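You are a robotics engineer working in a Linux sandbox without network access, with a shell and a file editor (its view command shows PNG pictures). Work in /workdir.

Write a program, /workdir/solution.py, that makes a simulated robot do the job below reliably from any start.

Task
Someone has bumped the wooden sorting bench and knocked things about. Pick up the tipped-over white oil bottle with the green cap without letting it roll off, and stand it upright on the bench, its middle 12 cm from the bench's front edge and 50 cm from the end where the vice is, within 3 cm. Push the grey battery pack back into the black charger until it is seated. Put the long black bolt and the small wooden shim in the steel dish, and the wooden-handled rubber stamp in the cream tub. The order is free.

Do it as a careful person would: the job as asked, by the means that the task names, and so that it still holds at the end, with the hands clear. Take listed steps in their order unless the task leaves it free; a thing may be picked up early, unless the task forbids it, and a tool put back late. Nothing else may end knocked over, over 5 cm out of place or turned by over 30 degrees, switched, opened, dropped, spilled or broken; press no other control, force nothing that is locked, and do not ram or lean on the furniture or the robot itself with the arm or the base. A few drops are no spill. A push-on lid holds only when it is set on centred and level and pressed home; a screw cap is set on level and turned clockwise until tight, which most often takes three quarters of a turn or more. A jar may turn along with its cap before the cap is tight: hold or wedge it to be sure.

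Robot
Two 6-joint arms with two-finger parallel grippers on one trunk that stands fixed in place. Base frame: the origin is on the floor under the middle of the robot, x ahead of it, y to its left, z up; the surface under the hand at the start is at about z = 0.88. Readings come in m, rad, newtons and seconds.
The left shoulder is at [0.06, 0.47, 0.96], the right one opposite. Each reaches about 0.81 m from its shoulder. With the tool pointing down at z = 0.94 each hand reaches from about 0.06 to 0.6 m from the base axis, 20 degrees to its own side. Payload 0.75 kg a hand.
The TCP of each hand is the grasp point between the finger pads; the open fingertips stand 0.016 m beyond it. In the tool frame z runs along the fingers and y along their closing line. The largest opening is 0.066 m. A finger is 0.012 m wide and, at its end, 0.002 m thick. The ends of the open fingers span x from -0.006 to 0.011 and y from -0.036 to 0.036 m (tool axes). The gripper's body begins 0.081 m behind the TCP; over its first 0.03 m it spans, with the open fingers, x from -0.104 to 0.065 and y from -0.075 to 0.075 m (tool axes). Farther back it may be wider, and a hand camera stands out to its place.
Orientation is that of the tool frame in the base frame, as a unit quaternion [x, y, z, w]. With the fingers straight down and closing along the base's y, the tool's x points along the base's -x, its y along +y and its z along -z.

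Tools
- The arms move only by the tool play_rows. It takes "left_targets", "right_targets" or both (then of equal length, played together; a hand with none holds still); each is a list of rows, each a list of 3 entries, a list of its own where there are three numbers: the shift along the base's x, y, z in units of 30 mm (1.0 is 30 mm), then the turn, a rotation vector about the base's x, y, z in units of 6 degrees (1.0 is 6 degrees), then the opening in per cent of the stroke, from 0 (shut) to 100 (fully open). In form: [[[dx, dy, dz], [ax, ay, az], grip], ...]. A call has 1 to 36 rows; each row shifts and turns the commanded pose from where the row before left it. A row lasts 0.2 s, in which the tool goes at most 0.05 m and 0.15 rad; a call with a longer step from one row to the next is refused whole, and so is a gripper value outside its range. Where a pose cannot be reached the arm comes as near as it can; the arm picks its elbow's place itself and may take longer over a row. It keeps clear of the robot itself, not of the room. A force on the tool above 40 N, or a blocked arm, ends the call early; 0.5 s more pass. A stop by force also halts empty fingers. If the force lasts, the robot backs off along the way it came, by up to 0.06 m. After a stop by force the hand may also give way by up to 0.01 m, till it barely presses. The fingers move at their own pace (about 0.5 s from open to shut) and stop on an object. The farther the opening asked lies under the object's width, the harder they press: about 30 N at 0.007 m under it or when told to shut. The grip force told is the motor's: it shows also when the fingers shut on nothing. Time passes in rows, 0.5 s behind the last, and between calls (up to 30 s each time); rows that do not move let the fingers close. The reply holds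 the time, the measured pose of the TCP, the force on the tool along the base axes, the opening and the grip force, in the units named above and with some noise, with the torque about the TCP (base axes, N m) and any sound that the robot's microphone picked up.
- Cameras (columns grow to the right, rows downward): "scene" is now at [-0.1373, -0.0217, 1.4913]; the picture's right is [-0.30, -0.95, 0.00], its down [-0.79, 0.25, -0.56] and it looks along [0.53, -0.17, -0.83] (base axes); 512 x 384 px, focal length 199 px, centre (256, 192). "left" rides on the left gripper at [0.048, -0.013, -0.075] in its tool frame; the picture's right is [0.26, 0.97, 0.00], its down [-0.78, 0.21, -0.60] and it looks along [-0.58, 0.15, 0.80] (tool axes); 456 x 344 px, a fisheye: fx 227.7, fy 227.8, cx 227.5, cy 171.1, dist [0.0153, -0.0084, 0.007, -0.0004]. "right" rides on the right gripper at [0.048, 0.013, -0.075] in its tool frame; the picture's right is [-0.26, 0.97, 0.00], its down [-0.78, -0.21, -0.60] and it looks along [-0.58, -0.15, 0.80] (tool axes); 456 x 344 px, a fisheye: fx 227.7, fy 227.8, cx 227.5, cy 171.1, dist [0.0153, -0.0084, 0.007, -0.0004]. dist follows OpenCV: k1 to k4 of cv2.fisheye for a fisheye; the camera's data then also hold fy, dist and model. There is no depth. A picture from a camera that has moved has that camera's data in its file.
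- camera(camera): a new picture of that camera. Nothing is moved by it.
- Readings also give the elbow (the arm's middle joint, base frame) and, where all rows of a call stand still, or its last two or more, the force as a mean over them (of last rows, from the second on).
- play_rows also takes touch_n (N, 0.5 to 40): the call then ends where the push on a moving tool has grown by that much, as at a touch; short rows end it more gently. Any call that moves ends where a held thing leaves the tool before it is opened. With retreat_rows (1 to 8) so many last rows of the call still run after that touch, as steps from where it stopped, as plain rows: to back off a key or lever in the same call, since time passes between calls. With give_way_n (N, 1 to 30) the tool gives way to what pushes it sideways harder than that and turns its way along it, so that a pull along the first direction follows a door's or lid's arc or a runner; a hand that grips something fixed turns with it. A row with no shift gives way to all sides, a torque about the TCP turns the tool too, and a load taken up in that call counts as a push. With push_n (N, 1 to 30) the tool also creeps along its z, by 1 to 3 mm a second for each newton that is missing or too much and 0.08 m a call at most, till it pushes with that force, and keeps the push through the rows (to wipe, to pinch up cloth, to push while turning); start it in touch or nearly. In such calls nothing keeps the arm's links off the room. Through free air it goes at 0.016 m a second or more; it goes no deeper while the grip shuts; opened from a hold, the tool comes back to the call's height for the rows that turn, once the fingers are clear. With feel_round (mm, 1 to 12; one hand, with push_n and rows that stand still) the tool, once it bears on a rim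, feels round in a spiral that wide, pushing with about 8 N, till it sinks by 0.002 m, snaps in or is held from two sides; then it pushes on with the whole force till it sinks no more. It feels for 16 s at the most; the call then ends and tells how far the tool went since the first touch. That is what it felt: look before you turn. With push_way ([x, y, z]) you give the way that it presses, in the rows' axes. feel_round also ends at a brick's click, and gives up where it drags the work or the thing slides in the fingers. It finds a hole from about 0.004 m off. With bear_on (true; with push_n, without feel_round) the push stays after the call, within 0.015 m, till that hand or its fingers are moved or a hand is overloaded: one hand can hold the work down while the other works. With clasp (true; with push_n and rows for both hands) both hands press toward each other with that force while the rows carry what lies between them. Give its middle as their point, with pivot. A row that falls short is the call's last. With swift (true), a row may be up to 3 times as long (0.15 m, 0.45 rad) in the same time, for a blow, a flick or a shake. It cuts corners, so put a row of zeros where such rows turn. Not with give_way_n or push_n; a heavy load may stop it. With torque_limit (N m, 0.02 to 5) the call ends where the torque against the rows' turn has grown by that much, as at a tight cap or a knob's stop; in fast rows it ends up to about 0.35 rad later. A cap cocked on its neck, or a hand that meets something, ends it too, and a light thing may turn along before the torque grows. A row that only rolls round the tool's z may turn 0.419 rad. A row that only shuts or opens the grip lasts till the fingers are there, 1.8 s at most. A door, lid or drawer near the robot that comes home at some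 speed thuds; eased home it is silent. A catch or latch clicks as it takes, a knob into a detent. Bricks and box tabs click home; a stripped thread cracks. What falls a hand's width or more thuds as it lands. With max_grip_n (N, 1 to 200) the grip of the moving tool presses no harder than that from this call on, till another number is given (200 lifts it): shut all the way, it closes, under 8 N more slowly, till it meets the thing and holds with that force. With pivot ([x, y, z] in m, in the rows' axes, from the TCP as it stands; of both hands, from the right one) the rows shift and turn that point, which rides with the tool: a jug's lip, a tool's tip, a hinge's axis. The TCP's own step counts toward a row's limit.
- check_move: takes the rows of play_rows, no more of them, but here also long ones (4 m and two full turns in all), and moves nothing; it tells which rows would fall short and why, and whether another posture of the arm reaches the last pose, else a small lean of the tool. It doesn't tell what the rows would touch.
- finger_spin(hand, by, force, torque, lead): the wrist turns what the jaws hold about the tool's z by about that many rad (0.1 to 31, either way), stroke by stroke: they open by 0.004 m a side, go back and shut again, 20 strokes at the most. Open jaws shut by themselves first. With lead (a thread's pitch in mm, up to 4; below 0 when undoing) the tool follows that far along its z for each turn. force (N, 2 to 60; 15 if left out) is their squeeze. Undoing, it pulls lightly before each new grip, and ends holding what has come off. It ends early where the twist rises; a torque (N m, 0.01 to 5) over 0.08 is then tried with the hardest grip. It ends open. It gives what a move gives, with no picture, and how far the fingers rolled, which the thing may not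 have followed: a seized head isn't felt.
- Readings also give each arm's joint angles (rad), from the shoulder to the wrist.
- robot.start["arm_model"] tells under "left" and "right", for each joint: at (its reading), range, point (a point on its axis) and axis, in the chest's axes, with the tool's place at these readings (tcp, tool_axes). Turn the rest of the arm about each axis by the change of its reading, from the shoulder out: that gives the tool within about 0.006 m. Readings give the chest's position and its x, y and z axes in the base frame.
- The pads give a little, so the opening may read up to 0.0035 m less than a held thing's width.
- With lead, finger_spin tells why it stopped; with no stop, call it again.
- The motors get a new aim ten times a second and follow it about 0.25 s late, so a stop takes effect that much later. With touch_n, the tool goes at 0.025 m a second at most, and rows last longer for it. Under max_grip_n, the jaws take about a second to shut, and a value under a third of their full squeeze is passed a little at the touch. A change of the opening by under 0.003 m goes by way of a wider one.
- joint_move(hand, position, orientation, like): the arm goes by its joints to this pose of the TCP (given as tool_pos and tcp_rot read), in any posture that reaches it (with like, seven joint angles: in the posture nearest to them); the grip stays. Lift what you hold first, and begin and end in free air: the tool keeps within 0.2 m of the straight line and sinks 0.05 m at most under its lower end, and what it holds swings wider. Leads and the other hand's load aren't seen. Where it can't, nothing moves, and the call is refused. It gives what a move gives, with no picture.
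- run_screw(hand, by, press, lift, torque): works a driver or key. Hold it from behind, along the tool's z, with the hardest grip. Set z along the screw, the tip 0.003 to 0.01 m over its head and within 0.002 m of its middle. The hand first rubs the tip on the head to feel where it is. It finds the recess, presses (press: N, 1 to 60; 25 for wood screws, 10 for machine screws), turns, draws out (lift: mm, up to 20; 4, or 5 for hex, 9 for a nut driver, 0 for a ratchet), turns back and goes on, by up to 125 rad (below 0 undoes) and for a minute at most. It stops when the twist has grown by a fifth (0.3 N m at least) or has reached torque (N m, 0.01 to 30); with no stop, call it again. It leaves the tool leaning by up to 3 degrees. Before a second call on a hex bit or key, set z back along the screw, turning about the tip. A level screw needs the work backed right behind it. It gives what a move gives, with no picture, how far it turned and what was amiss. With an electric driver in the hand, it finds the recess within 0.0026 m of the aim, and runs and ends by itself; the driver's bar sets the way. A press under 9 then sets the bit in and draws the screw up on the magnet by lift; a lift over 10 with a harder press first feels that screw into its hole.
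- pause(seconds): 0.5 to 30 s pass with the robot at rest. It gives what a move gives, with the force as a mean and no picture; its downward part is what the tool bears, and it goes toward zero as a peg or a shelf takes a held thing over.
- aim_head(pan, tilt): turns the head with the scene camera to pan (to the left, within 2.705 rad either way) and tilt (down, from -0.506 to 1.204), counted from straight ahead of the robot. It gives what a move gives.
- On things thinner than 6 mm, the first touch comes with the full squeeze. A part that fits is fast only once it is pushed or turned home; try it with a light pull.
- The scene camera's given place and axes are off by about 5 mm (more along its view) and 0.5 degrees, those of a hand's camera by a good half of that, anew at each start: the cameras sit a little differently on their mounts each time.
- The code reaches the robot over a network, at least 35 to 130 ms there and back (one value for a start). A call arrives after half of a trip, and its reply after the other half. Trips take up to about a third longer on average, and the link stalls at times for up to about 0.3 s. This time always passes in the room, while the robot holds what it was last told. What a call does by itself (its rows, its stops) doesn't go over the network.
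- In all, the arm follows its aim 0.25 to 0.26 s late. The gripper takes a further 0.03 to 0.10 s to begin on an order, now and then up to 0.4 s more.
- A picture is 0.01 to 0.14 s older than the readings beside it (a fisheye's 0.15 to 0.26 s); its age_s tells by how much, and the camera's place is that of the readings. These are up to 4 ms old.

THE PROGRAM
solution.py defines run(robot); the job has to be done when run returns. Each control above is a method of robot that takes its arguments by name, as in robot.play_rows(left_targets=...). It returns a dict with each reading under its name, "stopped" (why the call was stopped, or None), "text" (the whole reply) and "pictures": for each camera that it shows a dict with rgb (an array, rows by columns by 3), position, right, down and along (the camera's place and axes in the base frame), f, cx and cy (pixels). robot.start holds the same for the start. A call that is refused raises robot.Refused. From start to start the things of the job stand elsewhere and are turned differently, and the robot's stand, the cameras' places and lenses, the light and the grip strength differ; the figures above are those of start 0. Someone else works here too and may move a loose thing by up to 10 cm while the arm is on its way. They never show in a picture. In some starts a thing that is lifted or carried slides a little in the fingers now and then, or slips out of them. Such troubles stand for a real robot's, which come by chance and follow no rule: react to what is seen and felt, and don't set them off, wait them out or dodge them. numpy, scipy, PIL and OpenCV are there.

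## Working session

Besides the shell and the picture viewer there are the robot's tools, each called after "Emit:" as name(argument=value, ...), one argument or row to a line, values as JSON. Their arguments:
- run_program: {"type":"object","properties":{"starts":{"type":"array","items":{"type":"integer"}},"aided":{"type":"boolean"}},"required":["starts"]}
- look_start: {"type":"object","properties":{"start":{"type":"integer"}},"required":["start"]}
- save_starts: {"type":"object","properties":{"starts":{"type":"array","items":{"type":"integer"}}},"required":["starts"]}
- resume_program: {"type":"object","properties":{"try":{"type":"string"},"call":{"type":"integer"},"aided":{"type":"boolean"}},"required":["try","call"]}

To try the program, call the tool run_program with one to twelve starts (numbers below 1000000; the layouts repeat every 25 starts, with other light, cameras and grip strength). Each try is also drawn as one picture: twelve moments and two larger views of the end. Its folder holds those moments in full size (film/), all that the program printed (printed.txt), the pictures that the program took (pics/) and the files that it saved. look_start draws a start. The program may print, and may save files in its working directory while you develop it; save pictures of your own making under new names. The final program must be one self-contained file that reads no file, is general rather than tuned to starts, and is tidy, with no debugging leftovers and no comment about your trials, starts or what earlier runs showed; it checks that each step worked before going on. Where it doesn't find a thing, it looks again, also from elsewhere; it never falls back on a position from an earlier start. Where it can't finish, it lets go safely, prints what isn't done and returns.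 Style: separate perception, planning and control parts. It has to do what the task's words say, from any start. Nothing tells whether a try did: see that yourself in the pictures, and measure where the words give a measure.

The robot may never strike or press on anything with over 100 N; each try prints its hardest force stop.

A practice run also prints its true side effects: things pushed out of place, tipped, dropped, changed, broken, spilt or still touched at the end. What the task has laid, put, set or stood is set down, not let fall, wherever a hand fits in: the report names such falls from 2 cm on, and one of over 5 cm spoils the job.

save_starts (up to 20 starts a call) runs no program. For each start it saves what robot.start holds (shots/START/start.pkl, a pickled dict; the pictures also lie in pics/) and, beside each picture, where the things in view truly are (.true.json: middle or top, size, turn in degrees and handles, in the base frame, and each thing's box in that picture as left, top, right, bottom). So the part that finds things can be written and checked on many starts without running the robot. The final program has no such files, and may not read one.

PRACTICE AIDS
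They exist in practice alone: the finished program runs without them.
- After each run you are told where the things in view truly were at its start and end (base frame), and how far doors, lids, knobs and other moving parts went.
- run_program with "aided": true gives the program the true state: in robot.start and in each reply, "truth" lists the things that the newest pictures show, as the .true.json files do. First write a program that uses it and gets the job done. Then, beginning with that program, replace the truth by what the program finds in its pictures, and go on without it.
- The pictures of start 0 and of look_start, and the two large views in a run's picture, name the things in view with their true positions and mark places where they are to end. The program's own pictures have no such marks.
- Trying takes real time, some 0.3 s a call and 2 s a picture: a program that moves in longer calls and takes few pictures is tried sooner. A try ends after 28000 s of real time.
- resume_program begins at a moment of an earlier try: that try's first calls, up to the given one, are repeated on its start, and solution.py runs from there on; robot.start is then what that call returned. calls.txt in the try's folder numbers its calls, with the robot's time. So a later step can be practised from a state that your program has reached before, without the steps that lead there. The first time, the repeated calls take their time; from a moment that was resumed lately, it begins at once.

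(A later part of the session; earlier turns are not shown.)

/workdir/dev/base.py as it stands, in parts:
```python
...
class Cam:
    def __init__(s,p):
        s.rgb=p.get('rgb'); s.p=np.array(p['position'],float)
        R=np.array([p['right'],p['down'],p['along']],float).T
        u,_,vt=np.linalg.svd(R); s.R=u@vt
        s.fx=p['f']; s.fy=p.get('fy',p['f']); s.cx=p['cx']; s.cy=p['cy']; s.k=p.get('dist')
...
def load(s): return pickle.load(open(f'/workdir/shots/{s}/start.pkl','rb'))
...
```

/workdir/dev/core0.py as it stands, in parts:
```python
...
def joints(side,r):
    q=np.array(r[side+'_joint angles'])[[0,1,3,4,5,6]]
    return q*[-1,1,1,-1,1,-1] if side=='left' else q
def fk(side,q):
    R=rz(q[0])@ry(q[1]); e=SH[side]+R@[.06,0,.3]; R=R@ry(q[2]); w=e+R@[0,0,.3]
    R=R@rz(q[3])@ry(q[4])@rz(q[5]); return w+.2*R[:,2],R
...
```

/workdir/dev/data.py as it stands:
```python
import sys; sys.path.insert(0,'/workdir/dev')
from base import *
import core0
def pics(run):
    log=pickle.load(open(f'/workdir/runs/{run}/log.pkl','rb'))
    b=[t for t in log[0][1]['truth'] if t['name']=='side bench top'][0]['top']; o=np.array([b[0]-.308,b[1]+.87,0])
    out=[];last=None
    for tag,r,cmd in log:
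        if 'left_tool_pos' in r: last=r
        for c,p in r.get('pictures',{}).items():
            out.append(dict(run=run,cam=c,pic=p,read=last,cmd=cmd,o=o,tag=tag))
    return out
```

```bash
mkdir -p /workdir/src; cd /workdir; cat > src/p0_head.py <<'E'
"""Tidy the sorting bench: stand the oil bottle up, seat the battery, put three loose things away.

The file has five parts: geometry, models, perception, planning and control, and then the job.
Lengths are in metres and angles in radians unless a name says otherwise; poses are 4 x 4 matrices.
"""
import itertools
from dataclasses import dataclass, field

import cv2
import numpy as np
from scipy.spatial import ConvexHull
from scipy.spatial.transform import Rotation

cv2.setNumThreads(1)
E
cat > src/p1_geometry.py <<'E'
# ======================================================================================
# Geometry
# ======================================================================================

X, Y, Z = 0, 1, 2
UP = np.array([0.0, 0.0, 1.0])


def turn(axis, angle):
    """Rotation matrices about a coordinate axis; the angle may be an array."""
    i, j = (axis + 1) % 3, (axis + 2) % 3
    R = np.zeros(np.shape(angle) + (3, 3))
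    R[..., axis, axis] = 1
    R[..., i, i] = R[..., j, j] = np.cos(angle)
    R[..., j, i] = np.sin(angle)
    R[..., i, j] = -np.sin(angle)
    return R


def pose(R=np.eye(3), p=(0, 0, 0)):
    R, p = np.asarray(R, float), np.asarray(p, float)
    T = np.zeros(np.broadcast_shapes(R.shape[:-2], p.shape[:-1]) + (4, 4))
    T[..., :3, :3], T[..., :3, 3], T[..., 3, 3] = R, p, 1
    return T


def inverse(T):
    R = np.swapaxes(T[..., :3, :3], -1, -2)
    return pose(R, -(R @ T[..., :3, 3:])[..., 0])


def apply(T, points):
    """Points (n, 3) as placed by one pose, or by each of a batch of poses."""
    points = np.asarray(points, float)
    if T.ndim == 2:
        return points @ T[:3, :3].T + T[:3, 3]
    return points @ np.swapaxes(T[..., :3, :3], -1, -2) + T[..., None, :3, 3]


def shifted(T, shift):
    return pose(T[..., :3, :3], T[..., :3, 3] + shift)


def nudged(T, step):
    """The pose shifted by step[:3] and turned about its own origin by the rotation vector step[3:]."""
    step = np.asarray(step, float)
    return pose(Rotation.from_rotvec(step[..., 3:]).as_matrix() @ T[..., :3, :3], T[..., :3, 3] + step[..., :3])


def difference(A, B):
    """The step that nudges B into A."""
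    R = A[..., :3, :3] @ np.swapaxes(B[..., :3, :3], -1, -2)
    return np.concatenate([A[..., :3, 3] - B[..., :3, 3], Rotation.from_matrix(R).as_rotvec()], -1)


def length(v):
    return np.linalg.norm(v, axis=-1)


def unit(v):
    return v / (length(v)[..., None] + 1e-12)


def attitude(heading, tilt, roll=0.0):
    """Tool axes for fingers that point down, leant outward by tilt and sideways by roll."""
    return turn(Z, heading) @ turn(Y, np.pi - np.asarray(tilt)) @ turn(X, roll)


def grid(*axes):
    """Every combination of the given values, as one flat array for each axis."""
    return [a.ravel() for a in np.meshgrid(*axes, indexing='ij')]


class Kinematics:
    """One arm's joint readings, and where they truly put its tool and its camera.

    error holds what calibration finds: six joint offsets, then a nudge of the camera on its mount,
    then a nudge of the shoulder.
    """

    LOW = np.array([-3.05, -1.81, 0.20, -3.05, -1.83, -3.05])
    HIGH = np.array([3.05, 1.22, 3.10, 3.05, 2.19, 3.05])
    UPPER_ARM, FOREARM, HAND = np.array([0.06, 0, 0.3]), 0.3, 0.2
    ERROR_SPREAD = np.array([0.04, 0.02, 0.02, 0.06, 0.03, 0.06] + [0.003] * 3 + [0.005] * 3
                            + [0.003] * 3 + [0.005] * 3)

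    def __init__(self, side, start):
        self.side = side
        self.sign = 1 if side == 'left' else -1
        self.shoulder = np.array([0.06, 0.47 * self.sign, 0.96])
        self.error = np.zeros(18)
        self.mount = inverse(self.nominal(self.read(start))) @ given_pose(start['pictures'][side])

    def read(self, reply):
        q = np.array(reply[self.side + '_joint angles'])[[0, 1, 3, 4, 5, 6]]
        return q * [-1, 1, 1, -1, 1, -1] if self.side == 'left' else q

    def links(self, q):
        """Elbow, wrist and tool pose, counted from the shoulder."""
        R = turn(Z, q[..., 0]) @ turn(Y, q[..., 1])
        elbow = R @ self.UPPER_ARM
        R = R @ turn(Y, q[..., 2])
        wrist = elbow + self.FOREARM * R[..., Z]
        R = R @ turn(Z, q[..., 3]) @ turn(Y, q[..., 4]) @ turn(Z, q[..., 5])
        return elbow, wrist, pose(R, wrist + self.HAND * R[..., Z])

    def base(self, error):
        return nudged(pose(p=self.shoulder), error[12:])

    def nominal(self, q):
        """The tool's pose as the robot itself reckons it."""
        return shifted(self.links(q)[2], self.shoulder)

    def tool(self, q, error=None):
        error = self.error if error is None else error
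        return self.base(error) @ self.links(q + error[:6])[2]

    def lens(self, error=None):
        """The camera's pose in the tool frame."""
        return nudged(self.mount, (self.error if error is None else error)[6:12])

    def camera(self, q, error=None):
        return self.tool(q, error) @ self.lens(error)

    def joints(self, T, reach=None):
        """Readings that bring the tool to T: NaN where it is out of reach.

        With reach, a wrist that would lie farther than that from the shoulder is drawn in instead.
        """
        T = inverse(self.base(self.error)) @ T
        R = T[..., :3, :3]
        wrist = T[..., :3, 3] - self.HAND * R[..., Z]
        out, up = np.hypot(wrist[..., X], wrist[..., Y]), wrist[..., Z]
        if reach is not None:
            out = np.minimum(out, np.sqrt(np.maximum(reach ** 2 - up ** 2, 0)))
        a, b, crank = length(self.UPPER_ARM), self.FOREARM, np.arctan2(*self.UPPER_ARM[[X, Z]])
        cosine = (out ** 2 + up ** 2 - a * a - b * b) / (2 * a * b)
        bend = np.arccos(np.clip(cosine, -1, 1))
        waist = np.arctan2(wrist[..., Y], wrist[..., X])
        shoulder = np.arctan2(out, up) - np.arctan2(b * np.sin(bend), a + b * np.cos(bend)) - crank
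        M = np.swapaxes(turn(Z, waist) @ turn(Y, shoulder + bend + crank), -1, -2) @ R
        q = np.stack([waist, shoulder, bend + crank, np.arctan2(M[..., 1, 2], M[..., 0, 2]),
                      np.arccos(np.clip(M[..., 2, 2], -1, 1)), np.arctan2(M[..., 2, 1], -M[..., 2, 0])], -1)
        return np.where((np.abs(cosine) <= 1)[..., None], q - self.error[:6], np.nan)

    def freedom(self, q):
        """How far a posture is from joint limits, a straight elbow and a straight wrist; below 0 it is unfit."""
        margins = np.concatenate([q - self.LOW - 0.08, self.HIGH - 0.08 - q, q[..., 2:3] - 0.42,
                                  q[..., 4:5] - 0.25, 1.75 - np.abs(q[..., 3:4])], -1)
        return np.nan_to_num(margins.min(-1), nan=-1.0)

    def bearing(self, point):
        return np.arctan2(point[..., Y] - self.shoulder[Y], point[..., X] - self.shoulder[X])


def given_pose(picture):
    """The camera pose that comes with a picture."""
    u, _, vt = np.linalg.svd(np.array([picture['right'], picture['down'], picture['along']], float).T)
    return pose(u @ vt, picture['position'])


class Camera:
    """A pinhole or fisheye lens at a pose."""

    def __init__(self, picture, place):
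        self.pose = place
        self.focal = np.array([picture['f'], picture.get('fy', picture['f'])], float)
        self.centre = np.array([picture['cx'], picture['cy']], float)
        self.fisheye = picture.get('dist')
        self.size = np.array(picture['rgb'].shape[1::-1])

    @property
    def position(self):
        return self.pose[:3, 3]

    def pixels(self, local):
        """Pixels of points given in the camera's own axes."""
        if self.fisheye is None:
            return local[..., :2] / np.maximum(local[..., 2:], 1e-6) * self.focal + self.centre
        off = np.hypot(local[..., 0], local[..., 1]) + 1e-12
        angle = np.arctan2(off, local[..., 2])
        stretch = 1 + angle ** 2 * np.polyval(self.fisheye[::-1], np.minimum(angle, 1.5) ** 2)
        return local[..., :2] * (angle * stretch / off)[..., None] * self.focal + self.centre

    def local(self, points):
        return (points - self.position) @ self.pose[:3, :3]

    def project(self, points):
        return self.pixels(self.local(points))
E
cat > /tmp/chk.py <<'E'
import sys; sys.path.insert(0,'/workdir/dev')
from data import *
from core0 import *
np.set_printoptions(precision=3,suppress=True,linewidth=200)
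for run in ['004_start1','004_start3']:
    out=[]
    for p in pics(run):
        if p['cam']!='right': continue
        t,R=fk('right',joints('right',p['read'])); c=Cam(p['pic'])
        out.append(np.r_[(t-p['read']['right_tool_pos'])*1e3,(c.p-t-R@[.048,.0127,-.0753])*1e3,np.degrees(Rot.from_matrix(R.T@c.R).as_rotvec()),np.array(p['read']['chest position'])*1e3])
    out=np.array(out); print(out.mean(0),out.std(0),sep='\n')
    print(np.array([p['read']['right_joint angles'] for p in pics(run) if p['cam']=='left']))
E
python3 /tmp/chk.py; cat dev/an5.py | head -30
```

```text
[  0.343   0.189  -0.247   0.409   0.144  -0.027 -25.733 -33.399 100.88    0.1     0.1   959.9  ]
[0.197 0.327 0.304 0.274 0.316 0.32  0.066 0.063 0.067 0.    0.    0.   ]
[[ 0.864  0.091  0.     1.141  0.     1.918  0.862]
 [-0.965 -0.342  0.     1.559  0.019  1.936 -0.956]
 [-0.967 -0.34   0.     1.559  0.019  1.936 -0.956]
 [-0.967 -0.34   0.     1.559  0.019  1.936 -0.956]
 [-0.967 -0.34   0.     1.56   0.019  1.936 -0.956]
 [-0.967 -0.34   0.     1.56   0.019  1.934 -0.956]
 [-0.967 -0.34   0.     1.56   0.019  1.934 -0.956]
 [-0.967 -0.34   0.     1.56   0.019  1.934 -0.956]
 [-0.967 -0.339  0.     1.56   0.019  1.934 -0.956]
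 [-0.967 -0.339  0.     1.56   0.019  1.934 -0.956]
 [-0.967 -0.339  0.     1.56   0.019  1.934 -0.956]
 [-0.967 -0.339  0.     1.56   0.019  1.934 -0.956]
 [-0.967 -0.339  0.     1.56   0.019  1.934 -0.956]
 [-0.967 -0.339  0.     1.56   0.019  1.934 -0.956]
 [-0.967 -0.337  0.     1.56   0.019  1.934 -0.956]]
[  0.304   0.184  -0.355  -0.107   0.444  -0.026 -25.68  -33.473 100.836   0.2    -0.1   960.2  ]
[0.201 0.238 0.38  0.196 0.289 0.339 0.085 0.06  0.044 0.    0.    0.   ]
[[-0.693 -0.246  0.     1.55  -0.002  1.864 -0.695]
 [-0.946 -0.37   0.     1.606  0.005  1.894 -0.946]
 [-0.946 -0.37   0.     1.607  0.005  1.894 -0.948]
 [-0.948 -0.37   0.     1.607  0.005  1.894 -0.948]
 [-0.948 -0.37   0.     1.607  0.005  1.894 -0.948]
 [-0.948 -0.37   0.     1.609  0.005  1.892 -0.948]
 [-0.948 -0.368  0.     1.609  0.005  1.892 -0.948]
 [-0.948 -0.368  0.     1.609  0.005  1.892 -0.948]
 [-0.948 -0.368  0.     1.609  0.005  1.892 -0.948]
 [-0.948 -0.368  0.     1.609  0.005  1.892 -0.948]
 [-0.948 -0.368  0.     1.609  0.005  1.892 -0.948]
 [-0.948 -0.368  0.     1.611  0.005  1.892 -0.948]
 [-0.948 -0.368  0.     1.611  0.005  1.892 -0.948]
 [-0.948 -0.367  0.     1.611  0.005  1.892 -0.948]
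 [-0.948 -0.367  0.     1.611  0.005  1.892 -0.948]]
import sys; sys.path.insert(0,'/workdir/dev')
from base import *
from core0 import *
from an2 import torques
np.set_printoptions(linewidth=220,suppress=True,precision=2)
for run in ['004_start1','004_start3','004_start5','004_start7']:
  log=pickle.load(open(f'/workdir/runs/{run}/log.pkl','rb'))
  for h in ('right','left'):
    D=[];prev=None
    for tag,r,cmd in log:
        if tag not in('rows','start'): continue
        q=ik(h,np.array(r[h+'_tool_pos']),Rot.from_quat(r[h+'_tcp_rot']).as_matrix()); qc=ik(h,*cmd[h])
        if prev is not None and abs(qc-prev).max()>1e-4: D.append((np.degrees(qc-prev),np.degrees(q-qc),torques(q)))
        prev=qc
    d,l,t=map(np.array,zip(*D)); s=''
    for j in range(6):
        k=abs(d[:,j])>4; sg=np.sign(d[k,j])
        A=np.c_[np.ones(k.sum()),-sg] if j not in (1,2) else np.c_[np.ones(k.sum()),-sg,t[k,j],-sg*t[k,j]]
        x=np.linalg.lstsq(A,l[k,j],rcond=None)[0]; s+=f' {x} {np.std(A@x-l[k,j]):.2f}|'
    print(run[4:],h[0],s)
print(t.min(0),t.max(0))
```

```bash
cd /workdir; cat > src/p3a_calibration.py <<'E'
# ======================================================================================
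# Perception: pictures, calibration and the bench
# ======================================================================================

BENCH_Z = 0.88


def log_colour(rgb):
    """Per pixel: log brightness, log red over green and log green over blue."""
    c = np.log(rgb.astype(np.float32) + 6)
    return np.stack([c.mean(-1), c[..., 0] - c[..., 1], c[..., 1] - c[..., 2]], -1)


def sample(image, pixels):
    """Image values at the given pixels; zero outside the picture."""
    flat = np.asarray(pixels, np.float32).reshape(-1, 2)
    padded = np.pad(flat, ((0, -len(flat) % 1024 or 1024 * (len(flat) == 0)), (0, 0))).reshape(-1, 1024, 2)
    values = cv2.remap(image, padded, None, cv2.INTER_LINEAR)
    return values.reshape((-1,) + image.shape[2:])[:len(flat)].reshape(pixels.shape[:-1] + image.shape[2:])


def wood_colour(colour):
    """The commonest warm, bright colour among the given pixels, or None if there is little of it."""
    warm = colour[(colour[:, 0] > 4.2) & (colour[:, 1] > 0.08) & (colour[:, 2] > 0.08)]
    if len(warm) < 1500:
        return None
    middle = np.median(warm, 0)
    return np.median(warm[length((warm - middle) / [0.4, 0.08, 0.08]) < 1.5], 0)


def wood_mask(colour):
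    """Bare bench in a picture whose colours are counted from the wood's."""
    smooth = cv2.GaussianBlur(colour, (0, 0), 1.0)
    mask = (length(smooth[..., 1:]) < 0.10) & (np.abs(smooth[..., 0]) < 0.5)
    _, labels, stats, _ = cv2.connectedComponentsWithStats((~mask).astype(np.uint8))
    stain = (stats[labels, cv2.CC_STAT_AREA] < 120) & (smooth[..., 0] > -0.1)
    return mask | stain


class View(Camera):
    """A hand camera's picture, with the posture that it was taken in."""

    def __init__(self, picture, kin, q, gap):
        super().__init__(picture, kin.camera(q))
        self.kin, self.q, self.gap, self.rgb = kin, q, gap, picture['rgb']
        self.clear = clear_pixels(self, kin.lens(), gap)
        colour = log_colour(self.rgb)
        self.white = wood_colour(colour[self.clear])
        self.wood = cv2.erode((wood_mask(colour - self.white) & self.clear).astype(np.uint8), np.ones((5, 5))) \
            if self.white is not None else np.zeros(self.clear.shape, np.uint8)

    @property
    def tool(self):
        return self.pose @ inverse(self.kin.lens())


class Grain:
    """The wood grain of the bench top, seen from above at 1 mm a cell, and where it is known."""

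    CELL, HALF_PATCH, HALF_SPAN = 0.001, 24, 400

    def __init__(self, corner, texture, weight):
        self.corner, self.texture, self.weight = np.array(corner), texture, weight

    @classmethod
    def of(cls, view):
        ahead = view.position[:2] + 0.2 * view.pose[:2, Z]
        corner = np.round(ahead / cls.CELL).astype(int) - cls.HALF_SPAN
        span = 2 * cls.HALF_SPAN
        cells = np.stack(grid(*[np.arange(1.5, span, 4)] * 2), -1).reshape(span // 4, span // 4, 2)
        points = cls.points(cells + corner)
        pixels = cv2.resize(view.project(points).astype(np.float32), (span, span))
        footprint = length(points - view.position) ** 2 / (view.position[Z] - BENCH_Z) / view.focal[0]
        footprint = cv2.resize(footprint.astype(np.float32), (span, span))
        seen = (cv2.remap(view.wood, pixels, None, cv2.INTER_NEAREST) > 0) & (footprint < 0.0035)
        shade = cv2.remap(np.log(view.rgb[..., 1:].mean(-1, dtype=np.float32) + 5), pixels, None, cv2.INTER_LINEAR)
        mask = seen.astype(np.float32)
        fine, coarse = (cv2.GaussianBlur(shade * mask, (0, 0), s) / (cv2.GaussianBlur(mask, (0, 0), s) + 1e-4)
                        for s in (1.0, 5.0))
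        j, i, width, height = cv2.boundingRect(seen.astype(np.uint8))
        window = np.s_[i:i + height, j:j + width]
        weight = mask / np.maximum(footprint / cls.CELL, 1) ** 3
        return cls(corner + [i, j], (np.clip(fine - coarse, -0.06, 0.06) * mask)[window].copy(), weight[window].copy())

    @classmethod
    def merged(cls, grains):
        low = np.min([g.corner for g in grains], 0)
        size = np.max([g.corner + g.texture.shape for g in grains], 0) - low
        texture, weight = np.zeros((2, *size), np.float32)
        for g in grains:
            (i, j), (h, w) = g.corner - low, g.texture.shape
            texture[i:i + h, j:j + w] += g.texture * g.weight
            weight[i:i + h, j:j + w] += g.weight
        return cls(low, texture / (weight + 1e-6), weight)

    @classmethod
    def points(cls, cells):
        return np.concatenate([cells * cls.CELL, np.full(cells.shape[:-1] + (1,), BENCH_Z)], -1)

    def cut(self, layer, corner, shape):
        """The part of a layer that starts at another corner; zero where it is unknown."""
        shift = np.c_[np.eye(2), (self.corner - corner)[::-1]]
        return cv2.warpAffine(layer, shift, tuple(shape[::-1]), flags=cv2.INTER_NEAREST)

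    def overlap(self, other):
        if not self.texture.size or not other.texture.size:
            return np.zeros(self.texture.shape, bool)
        return (self.weight > 0) & (other.cut(other.weight, self.corner, self.weight.shape) > 0)

    def match(self, other, reach):
        """Places of the same patches of grain in this map and in the other, sought within reach cells."""
        none, h = (np.zeros((0, 3)),) * 2, self.HALF_PATCH
        both = self.overlap(other)
        if both.sum() < 8 * h * h:
            return none
        filled = cv2.blur(both.astype(np.float32), (2 * h, 2 * h))[h:-h:h, h:-h:h] > 0.8
        middles = np.argwhere(filled) * h + h
        theirs = other.cut(other.texture, self.corner - reach, np.add(both.shape, 2 * reach))
        pairs = []
        for i, j in middles[::len(middles) // 60 + 1]:
            score = cv2.matchTemplate(theirs[i - h:i + h + 2 * reach, j - h:j + h + 2 * reach],
                                      self.texture[i - h:i + h, j - h:j + h], cv2.TM_CCOEFF_NORMED)
            _, best, _, (b, a) = cv2.minMaxLoc(score)
            if best > 0.55 and 0 < min(a, b) and max(a, b) < 2 * reach:
                pairs.append([i, j, i + a - reach + peak(score[a - 1:a + 2, b]),
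                              j + b - reach + peak(score[a, b - 1:b + 2])])
        if len(pairs) < 5:
            return none
        pairs = np.array(pairs) - 0.5
        _, agree = cv2.estimateAffine2D(pairs[:, :2].copy(), pairs[:, 2:].copy(),
                                        ransacReprojThreshold=3.5 if reach > 12 else 1.5)
        if agree is None or agree.sum() < max(5, 0.4 * len(pairs)):
            return none
        pairs = pairs[agree[:, 0] > 0]
        return self.points(pairs[:, :2] + self.corner), self.points(pairs[:, 2:] + self.corner)


def peak(three):
    """Where a parabola through three neighbouring values peaks, counted from the middle one."""
    return 0.5 * (three[2] - three[0]) / (2 * three[1] - three[0] - three[2] + 1e-12)


def on_bench(place, rays):
    """Where rays of a camera meet the bench, and how those points move when the camera is nudged."""
    way = rays @ place[:3, :3].T
    arm = way * ((BENCH_Z - place[Z, 3]) / way[:, Z:])
    along = np.eye(3)[:2] - (way[:, :2] / way[:, Z:])[:, :, None] * UP
    return (place[:3, 3] + arm)[:, :2], np.concatenate([along, np.cross(arm[:, None], along)], -1)


class Calibration:
    """Finds both arms' errors, and each picture's true pose, from the grain that pictures share."""

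    PLAY = np.array([0.0005] * 3 + [0.002] * 3)
    MATCH_SPREAD = 0.0005

    def __init__(self, kinematics):
        self.kinematics = list(kinematics)
        self.map = None

    def solve(self, views):
        """Adjust everything together; returns the share of each arm's views that are tied to others."""
        for reach in (36, 14, 5):
            grains = [Grain.of(view) for view in views]
            links = self._links(views, grains, reach)
            for tolerance in np.geomspace(max(reach / 2, 2), 2, 8):
                self._step(views, links, tolerance)
        tied = {i for link in links for i in link[:2]}
        if tied:
            self.map = Grain.merged([Grain.of(views[i]) for i in tied])
        return min(np.mean([i in tied for i, view in enumerate(views) if view.kin is kin]) for kin in self.kinematics)

    @staticmethod
    def _links(views, grains, reach):
        shared = np.zeros((len(views),) * 2)
        for i, j in itertools.combinations(range(len(views)), 2):
            shared[i, j] = shared[j, i] = grains[i].overlap(grains[j]).sum()
        links = []
        for i, j in sorted({(min(i, j), max(i, j)) for i in range(len(views)) for j in np.argsort(-shared[i])[:6]}):
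            here, there = grains[i].match(grains[j], reach) if i != j else ((), ())
            if len(here):
                links.append((i, j, views[i].local(here), views[j].local(there)))
        return links

    def _step(self, views, links, tolerance):
        """One robust Gauss-Newton step on the views' poses and the arms' errors."""
        count = 6 * len(views) + 18 * len(self.kinematics)
        normal, gradient = np.zeros((count, count)), np.zeros(count)

        def add(columns, slope, miss):
            normal[np.ix_(columns, columns)] += slope.T @ slope
            gradient[columns] += slope.T @ miss

        for i, j, rays_i, rays_j in links:
            (a, slope_a), (b, slope_b) = on_bench(views[i].pose, rays_i), on_bench(views[j].pose, rays_j)
            weight = self._weight(a - b, tolerance)
            add(np.r_[6 * i:6 * i + 6, 6 * j:6 * j + 6],
                (np.concatenate([slope_a, -slope_b], -1) * weight[..., None]).reshape(-1, 12), ((a - b) * weight).ravel())
        blocks = [6 * len(views) + 18 * k + np.arange(18) for k in range(len(self.kinematics))]
        for kin, block in zip(self.kinematics, blocks):
            own = [i for i, view in enumerate(views) if view.kin is kin]
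            q = np.array([views[i].q for i in own])
            expected = kin.camera(q)
            slopes = np.stack([difference(kin.camera(q, kin.error + 1e-5 * e), expected) for e in np.eye(18)], -1) / 1e-5
            for i, place, slope in zip(own, expected, slopes):
                add(np.r_[6 * i:6 * i + 6, block], np.c_[np.eye(6), -slope] / self.PLAY[:, None],
                    difference(views[i].pose, place) / self.PLAY)
            add(block, np.diag(1 / kin.ERROR_SPREAD), kin.error / kin.ERROR_SPREAD)
        step = -np.linalg.solve(normal, gradient)
        for i, view in enumerate(views):
            view.pose = nudged(view.pose, step[6 * i:6 * i + 6])
        for kin, block in zip(self.kinematics, blocks):
            kin.error = kin.error + step[block]

    def _weight(self, miss, tolerance):
        return 1 / np.hypot(self.MATCH_SPREAD, length(miss) / tolerance)[:, None]

    def register(self, view):
        """Correct a later picture's pose against the grain of the first ones."""
        expected = view.pose
        here, there = Grain.of(view).match(self.map, 10)
        rays, stiffness = view.local(here), np.diag(1 / (2 * self.PLAY) ** 2)
        for tolerance in (8, 4, 2, 2) if len(here) else ():
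            spots, slope = on_bench(view.pose, rays)
            weight = self._weight(spots - there[:, :2], tolerance)
            slope, miss = (slope * weight[..., None]).reshape(-1, 6), ((spots - there[:, :2]) * weight).ravel()
            view.pose = nudged(view.pose, -np.linalg.solve(slope.T @ slope + stiffness, slope.T @ miss
                                                           + stiffness @ difference(view.pose, expected)))
        return len(here)


def rough_bench(picture):
    """The bench frame from the head camera: at the front corner by the vice, x inward; None if not seen."""
    x, y = np.arange(0.05, 1.1, 0.005), np.arange(-1.0, 1.0, 0.005)
    points = np.stack(np.broadcast_arrays(x[:, None], y, BENCH_Z), -1)
    colour = sample(log_colour(picture['rgb']), Camera(picture, given_pose(picture)).project(points))
    white = wood_colour(colour.reshape(-1, 3))
    if white is None:
        return None
    wood = cv2.morphologyEx(wood_mask(colour - white).astype(np.uint8), cv2.MORPH_OPEN, np.ones((3, 3)))
    _, labels, stats, _ = cv2.connectedComponentsWithStats(wood)
    top = labels == 1 + np.argmax(stats[1:, cv2.CC_STAT_AREA])
    front = np.median(x[top.argmax(0)[top.any(0)]])
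    rows = top[(x > front + 0.18) & (x < front + 0.42) & top.any(1)]
    if len(rows) < 10:
        return None
    return pose(p=[front, np.median(y[::-1][rows[:, ::-1].argmax(1)]), BENCH_Z])


def edge_points(views, bench, starts, outward):
    """Where the wood ends along scan lines across an edge (bench frame), as seen from the bench's side of it."""
    steps = np.arange(-0.07, 0.07, 0.001)
    lines = starts[:, None] + steps[:, None] * outward
    found = []
    for view in views:
        pixels = view.project(apply(bench, lines))
        wood, clear = sample(view.wood, pixels) > 0, sample(view.clear.astype(np.uint8), pixels) > 0
        eye = apply(inverse(bench), view.position)
        for line, on, visible in zip(lines, wood, clear):
            last = len(on) - 1 - on[::-1].argmax()
            if 10 < last < len(on) - 25 and on[last - 10:last].all() and visible[last:last + 25].all():
                spot = line[last]
                if (spot - eye) @ outward > 0.005 and length(spot - eye) < 0.55:
                    found.append(spot + outward * 2.5 * length(spot - eye) / view.focal[0])
    return np.array(found).reshape(-1, 3)


def measure_bench(views, bench):
    """The bench frame from calibrated hand pictures; None where they don't show both edges."""
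    along = np.arange(-1.0, -0.24, 0.01)
    front = edge_points(views, bench, along[:, None] * [0, 1, 0], np.array([-1.0, 0, 0]))
    across = np.arange(0.18, 0.44, 0.01)
    end = edge_points(views, bench, across[:, None] * [1, 0, 0], np.array([0, 1.0, 0]))
    if len(front) < 20 or len(end) < 6:
        return None
    slopes, offsets = grid(np.arange(-0.06, 0.061, 0.004), np.arange(-0.07, 0.07, 0.002))
    close = np.abs(front[:, X] - slopes[:, None] * (front[:, Y] + 0.6) - offsets[:, None]) < 0.004
    front = front[close[close.sum(1).argmax()]]
    slope, offset = np.polyfit(front[:, Y], front[:, X], 1)
    side = np.median(end[:, Y] + slope * end[:, X])
    return bench @ pose(turn(Z, -slope), [offset + slope * side, side - slope * offset, 0])
E
cat > src/p5_control.py <<'E'
# ======================================================================================
# Control
# ======================================================================================

MAX_GAP = 0.066


class Arm:
    """Moves one arm along paths of joint readings, and takes its pictures.

    Friction leaves each joint a dead band round its aim. The arm keeps an estimate of that aim,
    leads each joint by half the band in the way that it is to turn, and corrects from the readings.
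    """

    ROW_SHIFT, ROW_TURN, ROWS_PER_CALL = 0.03, np.radians(6), 36

    def __init__(self, robot, side):
        self.robot, self.side = robot, side
        self.kin = Kinematics(side, robot.start)
        self.opening = MAX_GAP
        self.correction = np.zeros(6)
        self._note(robot.start)
        self.aim = self.q.copy()

    def _note(self, reply):
        self.reply = reply
        self.q = self.kin.read(reply)
        self.gap = reply[self.side + '_finger_gap']

    @property
    def tool(self):
        return nudged(self.kin.tool(self.q), self.correction)

    def _band(self, q):
        out = length(self.kin.links(q)[1][..., :2])
        return np.radians([0.2, 0.45 + 1.3 * out, 0.25, 0.15, 0.15, 0.15])

    def play(self, steps, **options):
        """Play steps of the commanded pose; returns why the robot stopped, or None."""
        grip = float(np.clip(100 * self.opening / MAX_GAP, 0, 100))
        rows = [[(s[:3] / self.ROW_SHIFT).tolist(), (s[3:] / self.ROW_TURN).tolist(), grip] for s in steps]
        for i in range(0, len(rows), self.ROWS_PER_CALL):
            self._note(self.robot.play_rows(**{self.side + '_targets': rows[i:i + self.ROWS_PER_CALL]}, **options))
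            if self.reply['stopped']:
                break
        return self.reply['stopped']

    def _timed(self, path, pace):
        """The path cut into rows that start and end gently and go at most pace each."""
        places = self.kin.nominal(path)
        steps = difference(places[1:], places[:-1])
        cost = np.maximum(length(steps[:, :3]), 0.3 * length(steps[:, 3:]))
        way = np.r_[0, np.cumsum(cost + 1e-9)]
        count = int(way[-1] / pace) + 1
        speed = np.minimum(np.minimum(np.arange(count + 2), np.arange(count + 2)[::-1]) + 1, 2) if count > 2 \
            else np.ones(count)
        marks = np.r_[0, np.cumsum(speed)] / speed.sum() * way[-1]
        return np.stack([np.interp(marks, way, joint) for joint in path.T], -1)

    def follow(self, path, pace=0.03, contact=False, **options):
        """Go along a path of joint readings. With contact the arm is expected to be held up on the way."""
        before = self.q
        path = self._timed(np.vstack([before, path]), pace)
        lead = np.clip((self.aim - before) / self._band(before), -1, 1)
        aims = [self.aim]
        for a, b in zip(path, path[1:]):
            lead = np.clip(lead + (b - a) / 0.001, -1, 1)
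            goal = b + lead * self._band(b)
            step = difference(self.kin.nominal(goal), self.kin.nominal(aims[-1]))
            parts = int(max(length(step[:3]) / 0.045, length(step[3:]) / 0.135)) + 1
            aims += list(np.linspace(aims[-1], goal, parts + 1)[1:])
        places = self.kin.nominal(np.array(aims + aims[-1:]))
        stopped = self.play(difference(places[1:], places[:-1]), **options)
        self.aim, band = aims[-1], self._band(self.q)
        if stopped:
            self.aim = self.q.copy()
        elif not contact:
            went = (np.abs(lead) > 0.99) & ((np.abs(self.q - before) > 0.002) | (np.ptp(path, axis=0) > 0.03))
            self.aim = np.where(went, self.q + lead * band, np.clip(self.aim, self.q - band, self.q + band))
        return stopped

    def set_opening(self, opening, **options):
        self.opening = opening
        self.play(np.zeros((1, 6)), **options)

    def picture(self):
        picture = self.robot.camera(camera=self.side)['pictures'][self.side]
        return View(picture, self.kin, self.q, self.gap)
E
cat > dev/tmp_models.py <<'E'
def clear_pixels(camera, lens, gap):
    m=np.ones(camera.size[::-1],np.uint8)
    polys=[np.array([(168,136),(150,345),(-1,345),(-1,225),(30,205),(75,195)]),np.array([(292,104),(457,140),(457,345),(375,345)])]
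    if lens[1,3]<0: polys=[np.array([455,0])+p*[-1,1] for p in polys]
    for p in polys: cv2.fillPoly(m,[p.astype(np.int32)],0)
    m=cv2.erode(m,np.ones((9,9)))
    v,u=np.indices(m.shape)
    return (m>0)&(np.hypot(u-camera.centre[0],v-camera.centre[1])<232)
E
cat > dev/build.py <<'E'
import sys
out=sys.argv[1]; open(out,'w').write('\n\n'.join(open(f).read() for f in sys.argv[2:]))
E
cat > dev/t1.py <<'E'
import sys,time,pickle; sys.path.insert(0,'/workdir/dev')
import data
for f in ['src/p0_head.py','src/p1_geometry.py','dev/tmp_models.py','src/p3a_calibration.py']: exec(open(f).read())
np.set_printoptions(precision=1,suppress=True,linewidth=200)
for run in ['004_start1','004_start3','004_start5','004_start7']:
    P=data.pics(run); start=P[0]['read']
    K={h:Kinematics(h,start) for h in ('right','left')}
    rb=rough_bench([p for p in P if p['cam']=='scene'][1]['pic']); print(run,'rough',(rb[:2,3]-P[0]['o'][:2])*1e3)
    V=[View(p['pic'],K[p['cam']],K[p['cam']].read(p['read']),.066) for p in P if p['cam']!='scene' and p['tag']!='start']
    S=V[:11]+V[30:38]; C=Calibration(K.values()); t=time.time(); print(C.solve(S),time.time()-t)
    for k in K.values(): print(k.error*1e3)
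    b=measure_bench(S,rb); print('bench',None if b is None else (difference(b,pose(p=P[0]['o']+[0,0,.88]))*1e3))
    for part in (V[11:30],V[38:]):
        o=[];t=time.time()
        for v in part:
            v.pose=e=v.kin.camera(v.q); n=C.register(v); o.append(np.r_[difference(v.tool,v.kin.tool(v.q))*1e3,n])
        o=np.array(o); print(o.mean(0),o.std(0),o[:,-1].min(),(time.time()-t)/len(part))
    print(np.array([v.white for v in V[:30] if v.white is not None]).std(0)*100)
E
python3 dev/t1.py
```

```text
004_start1 rough [-30. -10.]
1.0 4.293713092803955
[  7.8  -0.3   1.  -20.6  -2.6 -61.   -1.7   3.3  -1.8   4.5  -1.3  -0.9   0.    1.3  -0.8  -1.   -0.4   0.1]
[  -8.7   -0.9   -2.9   31.8    5.2 -100.3   -0.     1.8    3.8   -9.3   -4.1   -0.9   -0.    -1.3   -1.7    4.5   -3.3   -0.1]
bench [ 0.9 -2.1  0.   0.   0.  -1.2]
[-0.   0.   0.1 -0.2 -0.   0.2 38. ] [0.3 0.5 0.4 1.  1.7 1.2 9.5] 20.0 0.038453754625822366
[-0.1 -0.2  0.3  1.  -0.1 -0.6 39.8] [ 0.3  0.3  0.6  1.7  1.7  1.7 10.8] 30.0 0.038503050804138184
[9.7 0.5 0.7]
004_start3 rough [-35.   0.]
1.0 4.438600063323975
[ -2.1  -3.6   9.4 -15.7  -8.3  58.6  -0.7  -0.8   4.3   2.1  -4.5   0.5   0.    1.   -1.2   1.5   0.3  -0. ]
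[ -3.4  -7.9   3.6  -2.2 -24.9   9.8  -0.   -0.1  -1.2  -4.9  -0.2   0.1  -0.   -1.   -1.2  -1.5   5.6  -0.1]
bench None
[ 0.2  0.2 -0.   0.4  0.7  0.8 39.5] [0.6 0.5 0.4 1.4 1.5 1.7 6.2] 29.0 0.0392162046934429
[-0.3 -0.1  0.1 -0.1  0.3 -0.2 39.8] [0.3 0.4 0.5 1.4 1.1 2.2 8.6] 28.0 0.039293885231018066
[7.2 0.6 0.9]
004_start5 rough [-25.   0.]
1.0 3.964242935180664
[ 20.9   3.7  -8.7 -60.3  -0.8 -57.8   0.1   1.6   0.6   2.2  -2.3  -0.6  -0.1   2.4  -2.1  -1.2  -2.4   0.3]
[-2.3 -2.1  1.6 19.2  3.8 46.1  0.4  0.8 -0.9 -3.  -0.7  0.2  0.1 -2.4 -1.2 -2.  -2.  -0. ]
bench [ -0.2 -12.3   0.    0.    0.    1.8]
[ 0.  -0.2 -0.2  0.3  0.4 -0.4 38.2] [0.3 0.3 0.3 1.3 1.4 1.2 9.8] 25.0 0.0396011377635755
[ 0.1  0.2  0.3 -0.3 -0.5  0.1 41.5] [ 0.2  0.3  0.5  0.9  0.7  1.1 10.1] 29.0 0.039949615796407066
[7.  0.6 0.6]
004_start7 rough [-15.  -5.]
1.0 3.7437829971313477
[  5.1  -7.8   1.7 -17.6   5.6  -2.1   3.    0.2  -3.8   0.6  -8.5   0.1  -0.2  -1.9  -1.5  -1.2   6.5   0.1]
[ 25.2   4.7  -3.6 -74.4  27.1  52.5  -0.9  -0.8  -0.1  -4.6  -1.6   0.5   0.2   1.9   1.6  -1.8  -2.5   0.4]
bench [ 3.4 -8.1  0.   0.   0.  -4.2]
[-0.1 -0.3  0.1 -0.2  0.4 -0.3 39.2] [0.6 0.4 0.6 2.  1.1 1.8 8. ] 28.0 0.03945378253334447
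[ 0.3 -0.4 -0.2 -1.3 -1.  -2.8 44.8] [0.7 0.9 0.8 3.8 2.2 3.5 6.7] 36.0 0.04088207085927328
[7.3 0.5 0.6]
```

```bash
cd /workdir; cat > dev/tmp_plan.py <<'E'
def survey_postures(kin, lens, bench, count, seed):
    rng = np.random.default_rng(seed)
    n = 1500
    near = (-0.62, -0.05) if kin.side == 'left' else (-0.95, -0.35)
    spots = apply(bench, rng.uniform([-0.02, near[0], 0.17], [0.27, near[1], 0.24], (n, 3)))
    heading, tilt, roll = rng.uniform([-1.3, -0.6, -0.25], [1.3, 0.6, 0.25], (n, 3)).T
    q = kin.joints(pose(attitude(kin.bearing(spots) + heading, tilt, roll), spots))
    q = q[(kin.freedom(q) > 0.1)][:400]
    eyes = kin.camera(q)
    clear = clear_pixels(lens, kin.lens(), 0.066).astype(np.uint8)

    def quality(points):
        local = apply(inverse(eyes), apply(bench, points))
        far = length(local)
        return sample(clear, lens.pixels(local)) * np.minimum(1, (0.3 / far) ** 2) * (far < 0.55)

    x, y = grid(np.arange(0.02, 0.48, 0.04), np.arange(near[0] - 0.06, min(near[1] + 0.1, -0.12), 0.04))
    area = quality(np.c_[x, y, np.full(len(x), 0.02)])
    inside = apply(inverse(bench), eyes[:, :3, 3])
    y = np.arange(near[0], min(near[1], -0.24), 0.04)
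    front = np.minimum(*[quality(np.c_[0 * y + d, y, 0 * y]) for d in (-0.05, 0.04)]) * (inside[:, X:X + 1] > 0.05)
    x = np.arange(0.2, 0.44, 0.03)
    end = np.minimum(*[quality(np.c_[x, 0 * x + d, 0 * x]) for d in (-0.04, 0.05)]) * (inside[:, Y:Y + 1] < -0.04)
    seen = np.c_[area, front, end]
    worth = np.r_[np.full(area.shape[1], 1 / area.shape[1]), np.full(front.shape[1], 0.15 / front.shape[1]),
                  np.full(end.shape[1], 0.15 / end.shape[1])]
    slopes = np.stack([difference(kin.camera(q, kin.error + 1e-3 * e), eyes) for e in np.diag(kin.ERROR_SPREAD)], -1)
    slopes = slopes / 1e-3 / Calibration.PLAY[:, None]
    gains = np.swapaxes(slopes, 1, 2) @ slopes
    known, chosen = np.eye(18), []
    for _ in range(count):
        value = seen @ worth + 0.02 * (np.linalg.slogdet(known + gains)[1] - np.linalg.slogdet(known)[1])
        for c in chosen:
            value[length(inside - inside[c]) < 0.05] *= 0.5
        chosen.append(value.argmax())
        worth, known = worth * (1 - 0.45 * seen[chosen[-1]]), known + gains[chosen[-1]]
    q = q[chosen]
    return q[np.argsort(kin.sign * -q[:, 0])]

def raised_path(kin,q0,q1,floor):
    q=np.linspace(q0,q1,25); T=kin.tool(q)
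    lift=np.maximum(floor-T[:,2,3],0); lift[[0,-1]]=0
    q2=kin.joints(shifted(T,lift[:,None]*UP),reach=.595); q[lift>0]=q2[lift>0]
    return q[1:]
E
cat > dev/log.py <<'E'
import pickle as _pickle, time as _time
LOG=[]; VIEWS=[]
def _wrap():
    f0=Arm.follow; p0=Arm.picture
    def follow(self,path,*a,**k):
        b=dict(kind='follow',side=self.side,q0=self.q.copy(),aim0=self.aim.copy(),path=np.atleast_2d(path).copy(),k=k)
        r=f0(self,path,*a,**k); b.update(q=self.q.copy(),aim=self.aim.copy(),reply={k:v for k,v in self.reply.items() if k not in('pictures','text','arm_model')}); LOG.append(b); return r
    def picture(self):
        v=p0(self); VIEWS.append(v); LOG.append(dict(kind='pic',side=self.side,q=v.q.copy(),gap=v.gap,rgb=v.rgb,t=self.reply['t'])); return v
    Arm.follow=follow; Arm.picture=picture
_wrap()
def dump(robot,**extra):
    for l,v in zip([l for l in LOG if l['kind']=='pic'],VIEWS): l['pose']=v.pose; l['error']=v.kin.error
    _pickle.dump(dict(start=robot.start,log=LOG,**extra),open('log.pkl','wb'))
E
cat > dev/ex4.py <<'E'
def do_survey(robot):
    A={h:Arm(robot,h) for h in ('right','left')}
    park={h:a.kin.joints(pose(attitude(a.kin.sign*.9,0),[.2,.66*a.kin.sign,1.16])) for h,a in A.items()}
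    for h,a in A.items(): a.follow(raised_path(a.kin,a.q,park[h],1.1),.04)
    robot.aim_head(pan=-0.05,tilt=0.8)
    scene=robot.camera(camera='scene')['pictures']['scene']; rb=rough_bench(scene)
    V=[]
    for h,n in (('left',9),('right',11)):
        a=A[h]
        for q in survey_postures(a.kin,Camera(robot.start['pictures'][h],None),rb,n,0):
            a.follow(raised_path(a.kin,a.q,q,1.05),.04); V.append(a.picture())
        a.follow(raised_path(a.kin,a.q,park[h],1.1),.04)
    C=Calibration(a.kin for a in A.values()); print('tied',C.solve(V)); b=measure_bench(V,rb); print(rb[:2,3],b if b is None else b[:2,3])
    return A,park,V,C,b,scene
def run(robot):
    A,park,V,C,b,scene=do_survey(robot)
    R,L=A['right'],A['left']
    def go(a,T,n=3):
        q=a.kin.joints(T); print(a.side,q.round(2)); a.follow(raised_path(a.kin,a.q,q,1.05),.04)
        for _ in range(n): a.follow(q)
    # closing sequences over light wall
    for a in (L,R):
        go(a,pose(attitude(0,1.0),[.40,a.kin.sign*.62,1.25]))
        for g in (.066,.055,.044,.033,.022,.011,0): a.set_opening(g); a.set_opening(g); a.picture()
        a.set_opening(.066)
    # turntable
    TR=pose(attitude(0.9,0.5),[.36,-.12,1.14]); go(R,TR)
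    mid=TR[:3,3]-.07*TR[:3,2]
    for hd,tl,d in ((-.75,1.15,.24),(-.9,1.25,.19)):
        Rl=attitude(hd,tl); ray=Rl@unit(np.array([-.36,.12,.93])); go(L,pose(Rl,mid-d*ray-Rl@L.kin.lens()[:3,3]))
        q=R.kin.joints(TR)
        for r5 in np.radians(np.arange(-165,166,30))[::1 if d>.2 else -1]:
            q[5]=r5; R.follow(np.linspace(R.q,q,20),.04); L.play(np.zeros((1,6))); L.picture(); LOG[-1]['other']=R.q.copy(); LOG[-1]['ogap']=R.gap
        R.set_opening(.066)
    dump(robot,scene=scene,bench=b)
E
python3 dev/build.py solution.py src/p0_head.py src/p1_geometry.py dev/tmp_models.py src/p3a_calibration.py dev/tmp_plan.py src/p5_control.py dev/log.py dev/ex4.py
cat > /tmp/t.py <<'E'
import sys,time; sys.path.insert(0,'/workdir'); sys.path.insert(0,'/workdir/dev')
from solution import *
import base
np.set_printoptions(precision=2,suppress=True,linewidth=200)
s=base.load(1); rb=rough_bench(s['pictures']['scene']); print(rb[:2,3])
for h,n in (('left',9),('right',11)):
    k=Kinematics(h,s); t=time.time(); q=survey_postures(k,Camera(s['pictures'][h],None),rb,n,0); print(time.time()-t); print(np.c_[q,k.tool(q)[:,:3,3]])
    print(k.joints(pose(attitude(0,1.0),[.40,k.sign*.62,1.25])))
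R=Kinematics('right',s);L=Kinematics('left',s)
TR=pose(attitude(0.9,0.5),[.36,-.12,1.14]); print(R.joints(TR)); mid=TR[:3,3]-.07*TR[:3,2]
for hd,tl,d in ((-.75,1.15,.24),(-.9,1.25,.19)):
    Rl=attitude(hd,tl); ray=Rl@unit(np.array([-.36,.12,.93])); T=pose(Rl,mid-d*ray-Rl@L.lens()[:3,3]); print(L.joints(T),T[:3,3],mid,ray,apply(inverse(TR),T[:3,3]))
E
python3 /tmp/t.py
```

```text
[0.24 0.39]
0.030239343643188477
[[-0.47 -0.02  1.61  0.    1.14 -0.17  0.45  0.27  1.07]
 [-0.47  0.45  0.94 -0.55  1.86 -1.09  0.42  0.18  1.09]
 [-0.56  0.52  0.79  0.29  1.95  0.43  0.48  0.27  1.08]
 [-0.61  0.55  0.88 -0.5   1.59  1.23  0.44  0.09  1.05]
 [-0.75  0.65  0.66 -0.54  1.56  1.15  0.41  0.01  1.07]
 [-0.94  0.43  0.98  0.08  1.78  0.98  0.35  0.1   1.06]
 [-0.94  0.54  0.79  0.34  1.56 -1.16  0.43  0.07  1.07]
 [-1.03  0.74  0.53 -0.32  1.47  1.11  0.32 -0.08  1.06]
 [-1.38  0.36  1.13  0.58  1.58 -1.13  0.26  0.03  1.08]]
[ 0.72 -0.38  1.62 -0.66  1.13  0.76]
0.03489232063293457
[[-0.57 -0.23  1.77  0.56  1.63 -1.44  0.36 -0.53  1.11]
 [-0.34 -0.11  1.69  0.4   1.58  0.96  0.39 -0.5   1.08]
 [-0.03  0.27  1.22  0.43  1.96  0.9   0.44 -0.4   1.08]
 [ 0.07  0.43  1.    0.13  1.82  0.86  0.51 -0.41  1.05]
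 [ 0.29  0.07  1.43  0.2   1.92  0.06  0.36 -0.34  1.09]
 [ 0.47  0.44  0.99 -0.12  1.95 -0.78  0.46 -0.3   1.05]
 [ 0.73  0.27  1.15  0.16  1.46 -1.23  0.4  -0.12  1.09]
 [ 0.93  0.6   0.69 -0.23  1.83 -1.21  0.4  -0.09  1.06]
 [ 0.98  0.19  1.32 -0.46  1.89 -1.02  0.33 -0.21  1.09]
 [ 1.18  0.54  0.91 -0.57  1.72  1.25  0.35 -0.05  1.06]
 [ 1.34  0.43  1.07 -0.58  1.49  1.1   0.28 -0.    1.06]]
[-0.72 -0.38  1.62  0.66  1.13 -0.76]
[ 0.85  0.04  1.34  0.02  1.27 -0.05]
[-1.51  0.17  1.2   0.86  0.97 -0.95] [ 0.22 -0.06  1.23] [ 0.34 -0.15  1.2 ] [ 0.81 -0.59 -0.05] [-0.01  0.15 -0.09]
[-1.35  0.16  1.32  0.8   0.61 -0.85] [ 0.27 -0.07  1.21] [ 0.34 -0.15  1.2 ] [ 0.71 -0.7   0.05] [-0.02  0.1  -0.07]
```

```bash
cd /workdir; python3 - <<'E'
s=open('dev/ex4.py').read()
s=s.replace("[.36,-.12,1.14]); go(R,TR)","[.36,-.12,1.14])").replace("((-.75,1.15,.24),(-.9,1.25,.19))","((-.75,1.15,.27),(-.9,.95,.24))")
s=s.replace("        q=R.kin.joints(TR)\n","        if d>.25: go(R,TR)\n        q=R.kin.joints(TR)\n").replace("1 if d>.2 else","1 if d>.25 else")
open('dev/ex4.py','w').write(s)
E
python3 dev/build.py solution.py src/p0_head.py src/p1_geometry.py dev/tmp_models.py src/p3a_calibration.py dev/tmp_plan.py src/p5_control.py dev/log.py dev/ex4.py
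```

```text
(no output)
```

Emit:
run_program(
  starts=[1],
  aided=true,
)

```text
start 1: the program ran to its end; ended at 237 s after 184 calls; force stops 0; side effects: none; picture: runs/006_start1/film.png
truly, at the start (base frame, m): battery charger middle [0.567, -0.262, 0.904], turned -72.0 degrees; roller bolt middle [0.432, -0.005, 0.884], turned -90.0 degrees; steel parts dish middle [0.63, -0.065, 0.901], turned -27.0 degrees; wooden shim middle [0.467, -0.12, 0.89], turned -49.0 degrees; silicone oil bottle middle [0.394, -0.387, 0.902], turned 2.0 degrees; side bench top top [0.588, -0.47, 0.88], turned -90.0 degrees; rubber stamp middle [0.4, -0.269, 0.919], turned -90.0 degrees; empty plastic tub middle [0.498, 0.122, 0.91], turned -116.0 degrees; vice jaw middle [0.283, 0.27, 0.95], slid to -0.0 (shut 0.0, open 0.08); spare battery pack middle [0.34, -0.02, 0.907], turned -90.0 degrees; vice screw bar middle [0.208, 0.27, 0.926], turned to -0.0 degrees (shut 0.0, open 200.0); lid middle [0.394, -0.444, 0.902], turned 2.0 degrees
truly, at the end (base frame, m): battery charger middle [0.567, -0.262, 0.904], turned -72.0 degrees; roller bolt middle [0.432, -0.005, 0.884], turned -90.0 degrees; steel parts dish middle [0.63, -0.065, 0.901], turned -27.0 degrees; wooden shim middle [0.467, -0.12, 0.89], turned -49.0 degrees; silicone oil bottle middle [0.394, -0.387, 0.902], turned 2.0 degrees; side bench top top [0.588, -0.47, 0.88], turned -90.0 degrees; rubber stamp middle [0.4, -0.269, 0.919], turned -90.0 degrees; empty plastic tub middle [0.498, 0.122, 0.91], turned -116.0 degrees; spare battery pack middle [0.34, -0.02, 0.907], turned -90.0 degrees; lid middle [0.394, -0.444, 0.902], turned 2.0 degrees; battery charger cord middle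 [0.696, -0.2, 0.886]; left side bench drawer middle [0.508, -0.027, 0.741], slid to 0.0 (shut 0.0, open 0.385); vice jaw middle [0.283, 0.27, 0.95], slid to -0.0 (shut 0.0, open 0.08)
truly, parts that move: vice jaw slides from 0 (shut) to 80 (open) mm: -0 at the start, -0 to -0 on the way, -0 at the end; vice screw bar turns from 0 (shut) to 200 (open) degrees: -0 at the start, -0 to -0 on the way, -0 at the end; motor test switch turns from 0 (shut) to 60 (open) degrees: 0 at the start, 0 to 0 on the way, 0 at the end; second third small parts cabinet drawer slides from 0 (shut) to 125 (open) mm: 0 at the start, 0 to 0 on the way, 0 at the end; top third small parts cabinet drawer slides from 0 (shut) to 125 (open) mm: 0 at the start, 0 to 0 on the way, 0 at the end; second second small parts cabinet drawer slides from 0 (shut) to 125 (open) mm: 0 at the start, 0 to 0 on the way, 0 at the end; top left small parts cabinet drawer slides from 0 (shut) to 125 (open) mm: 0 at the start, 0 to 0 on the way, 0 at the end; second left small parts cabinet drawer slides from 0 (shut) to 125 (open) mm: 0 at the start, 0 to 0 on the way, 0 at the end
tied 1.0
[0.25 0.39] [0.27928449 0.39602445]
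left [ 0.73 -0.38  1.62 -0.69  1.13  0.86]
right [-0.72 -0.37  1.61  0.68  1.14 -0.69]
left [-1.57  0.08  1.3   0.88  1.01 -0.92]
right [0.85 0.04 1.33 0.05 1.27 0.01]
left [-1.37  0.21  0.9   0.38  1.17 -0.37]
```

```bash
cd /workdir; cat > dev/lib.py <<'E'
import sys,pickle,time,glob,os
os.chdir('/workdir')
import numpy as np, cv2
np.set_printoptions(precision=2,suppress=True,linewidth=220)
def loadrun(run): return pickle.load(open(glob.glob(f'/workdir/runs/{run}*/log.pkl')[0],'rb'))
def sheet(ims,path,cols=4,s=1.0,labels=None):
    ims=[cv2.resize(np.ascontiguousarray(im[...,::-1]),None,fx=s,fy=s,interpolation=cv2.INTER_CUBIC if s>1 else cv2.INTER_AREA) for im in ims]
    for i,im in enumerate(ims): cv2.putText(im,str(labels[i] if labels else i),(3,14),0,.5,(0,0,255),1)
    while len(ims)%cols: ims.append(ims[0]*0)
    cv2.imwrite(path,np.vstack([np.hstack(ims[i:i+cols]) for i in range(0,len(ims),cols)]))
E
python3 - <<'E'
exec(open('/workdir/dev/lib.py').read())
D=loadrun('006'); P=[l for l in D['log'] if l['kind']=='pic']; print(len(P),[l['gap'] for l in P[20:34]])
sheet([l['rgb'] for l in P[34:]],'tmp/a.png',6,.7)
sheet([l['rgb'] for l in P[:20]]+[P[i]['rgb'] for i in (20,26,27,33)],'tmp/b.png',6,.65)
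E
```

```text
58 [0.066, 0.055, 0.0439, 0.033, 0.0221, 0.0108, 0.0, 0.0656, 0.0551, 0.0442, 0.033, 0.0219, 0.0109, 0.0]
```

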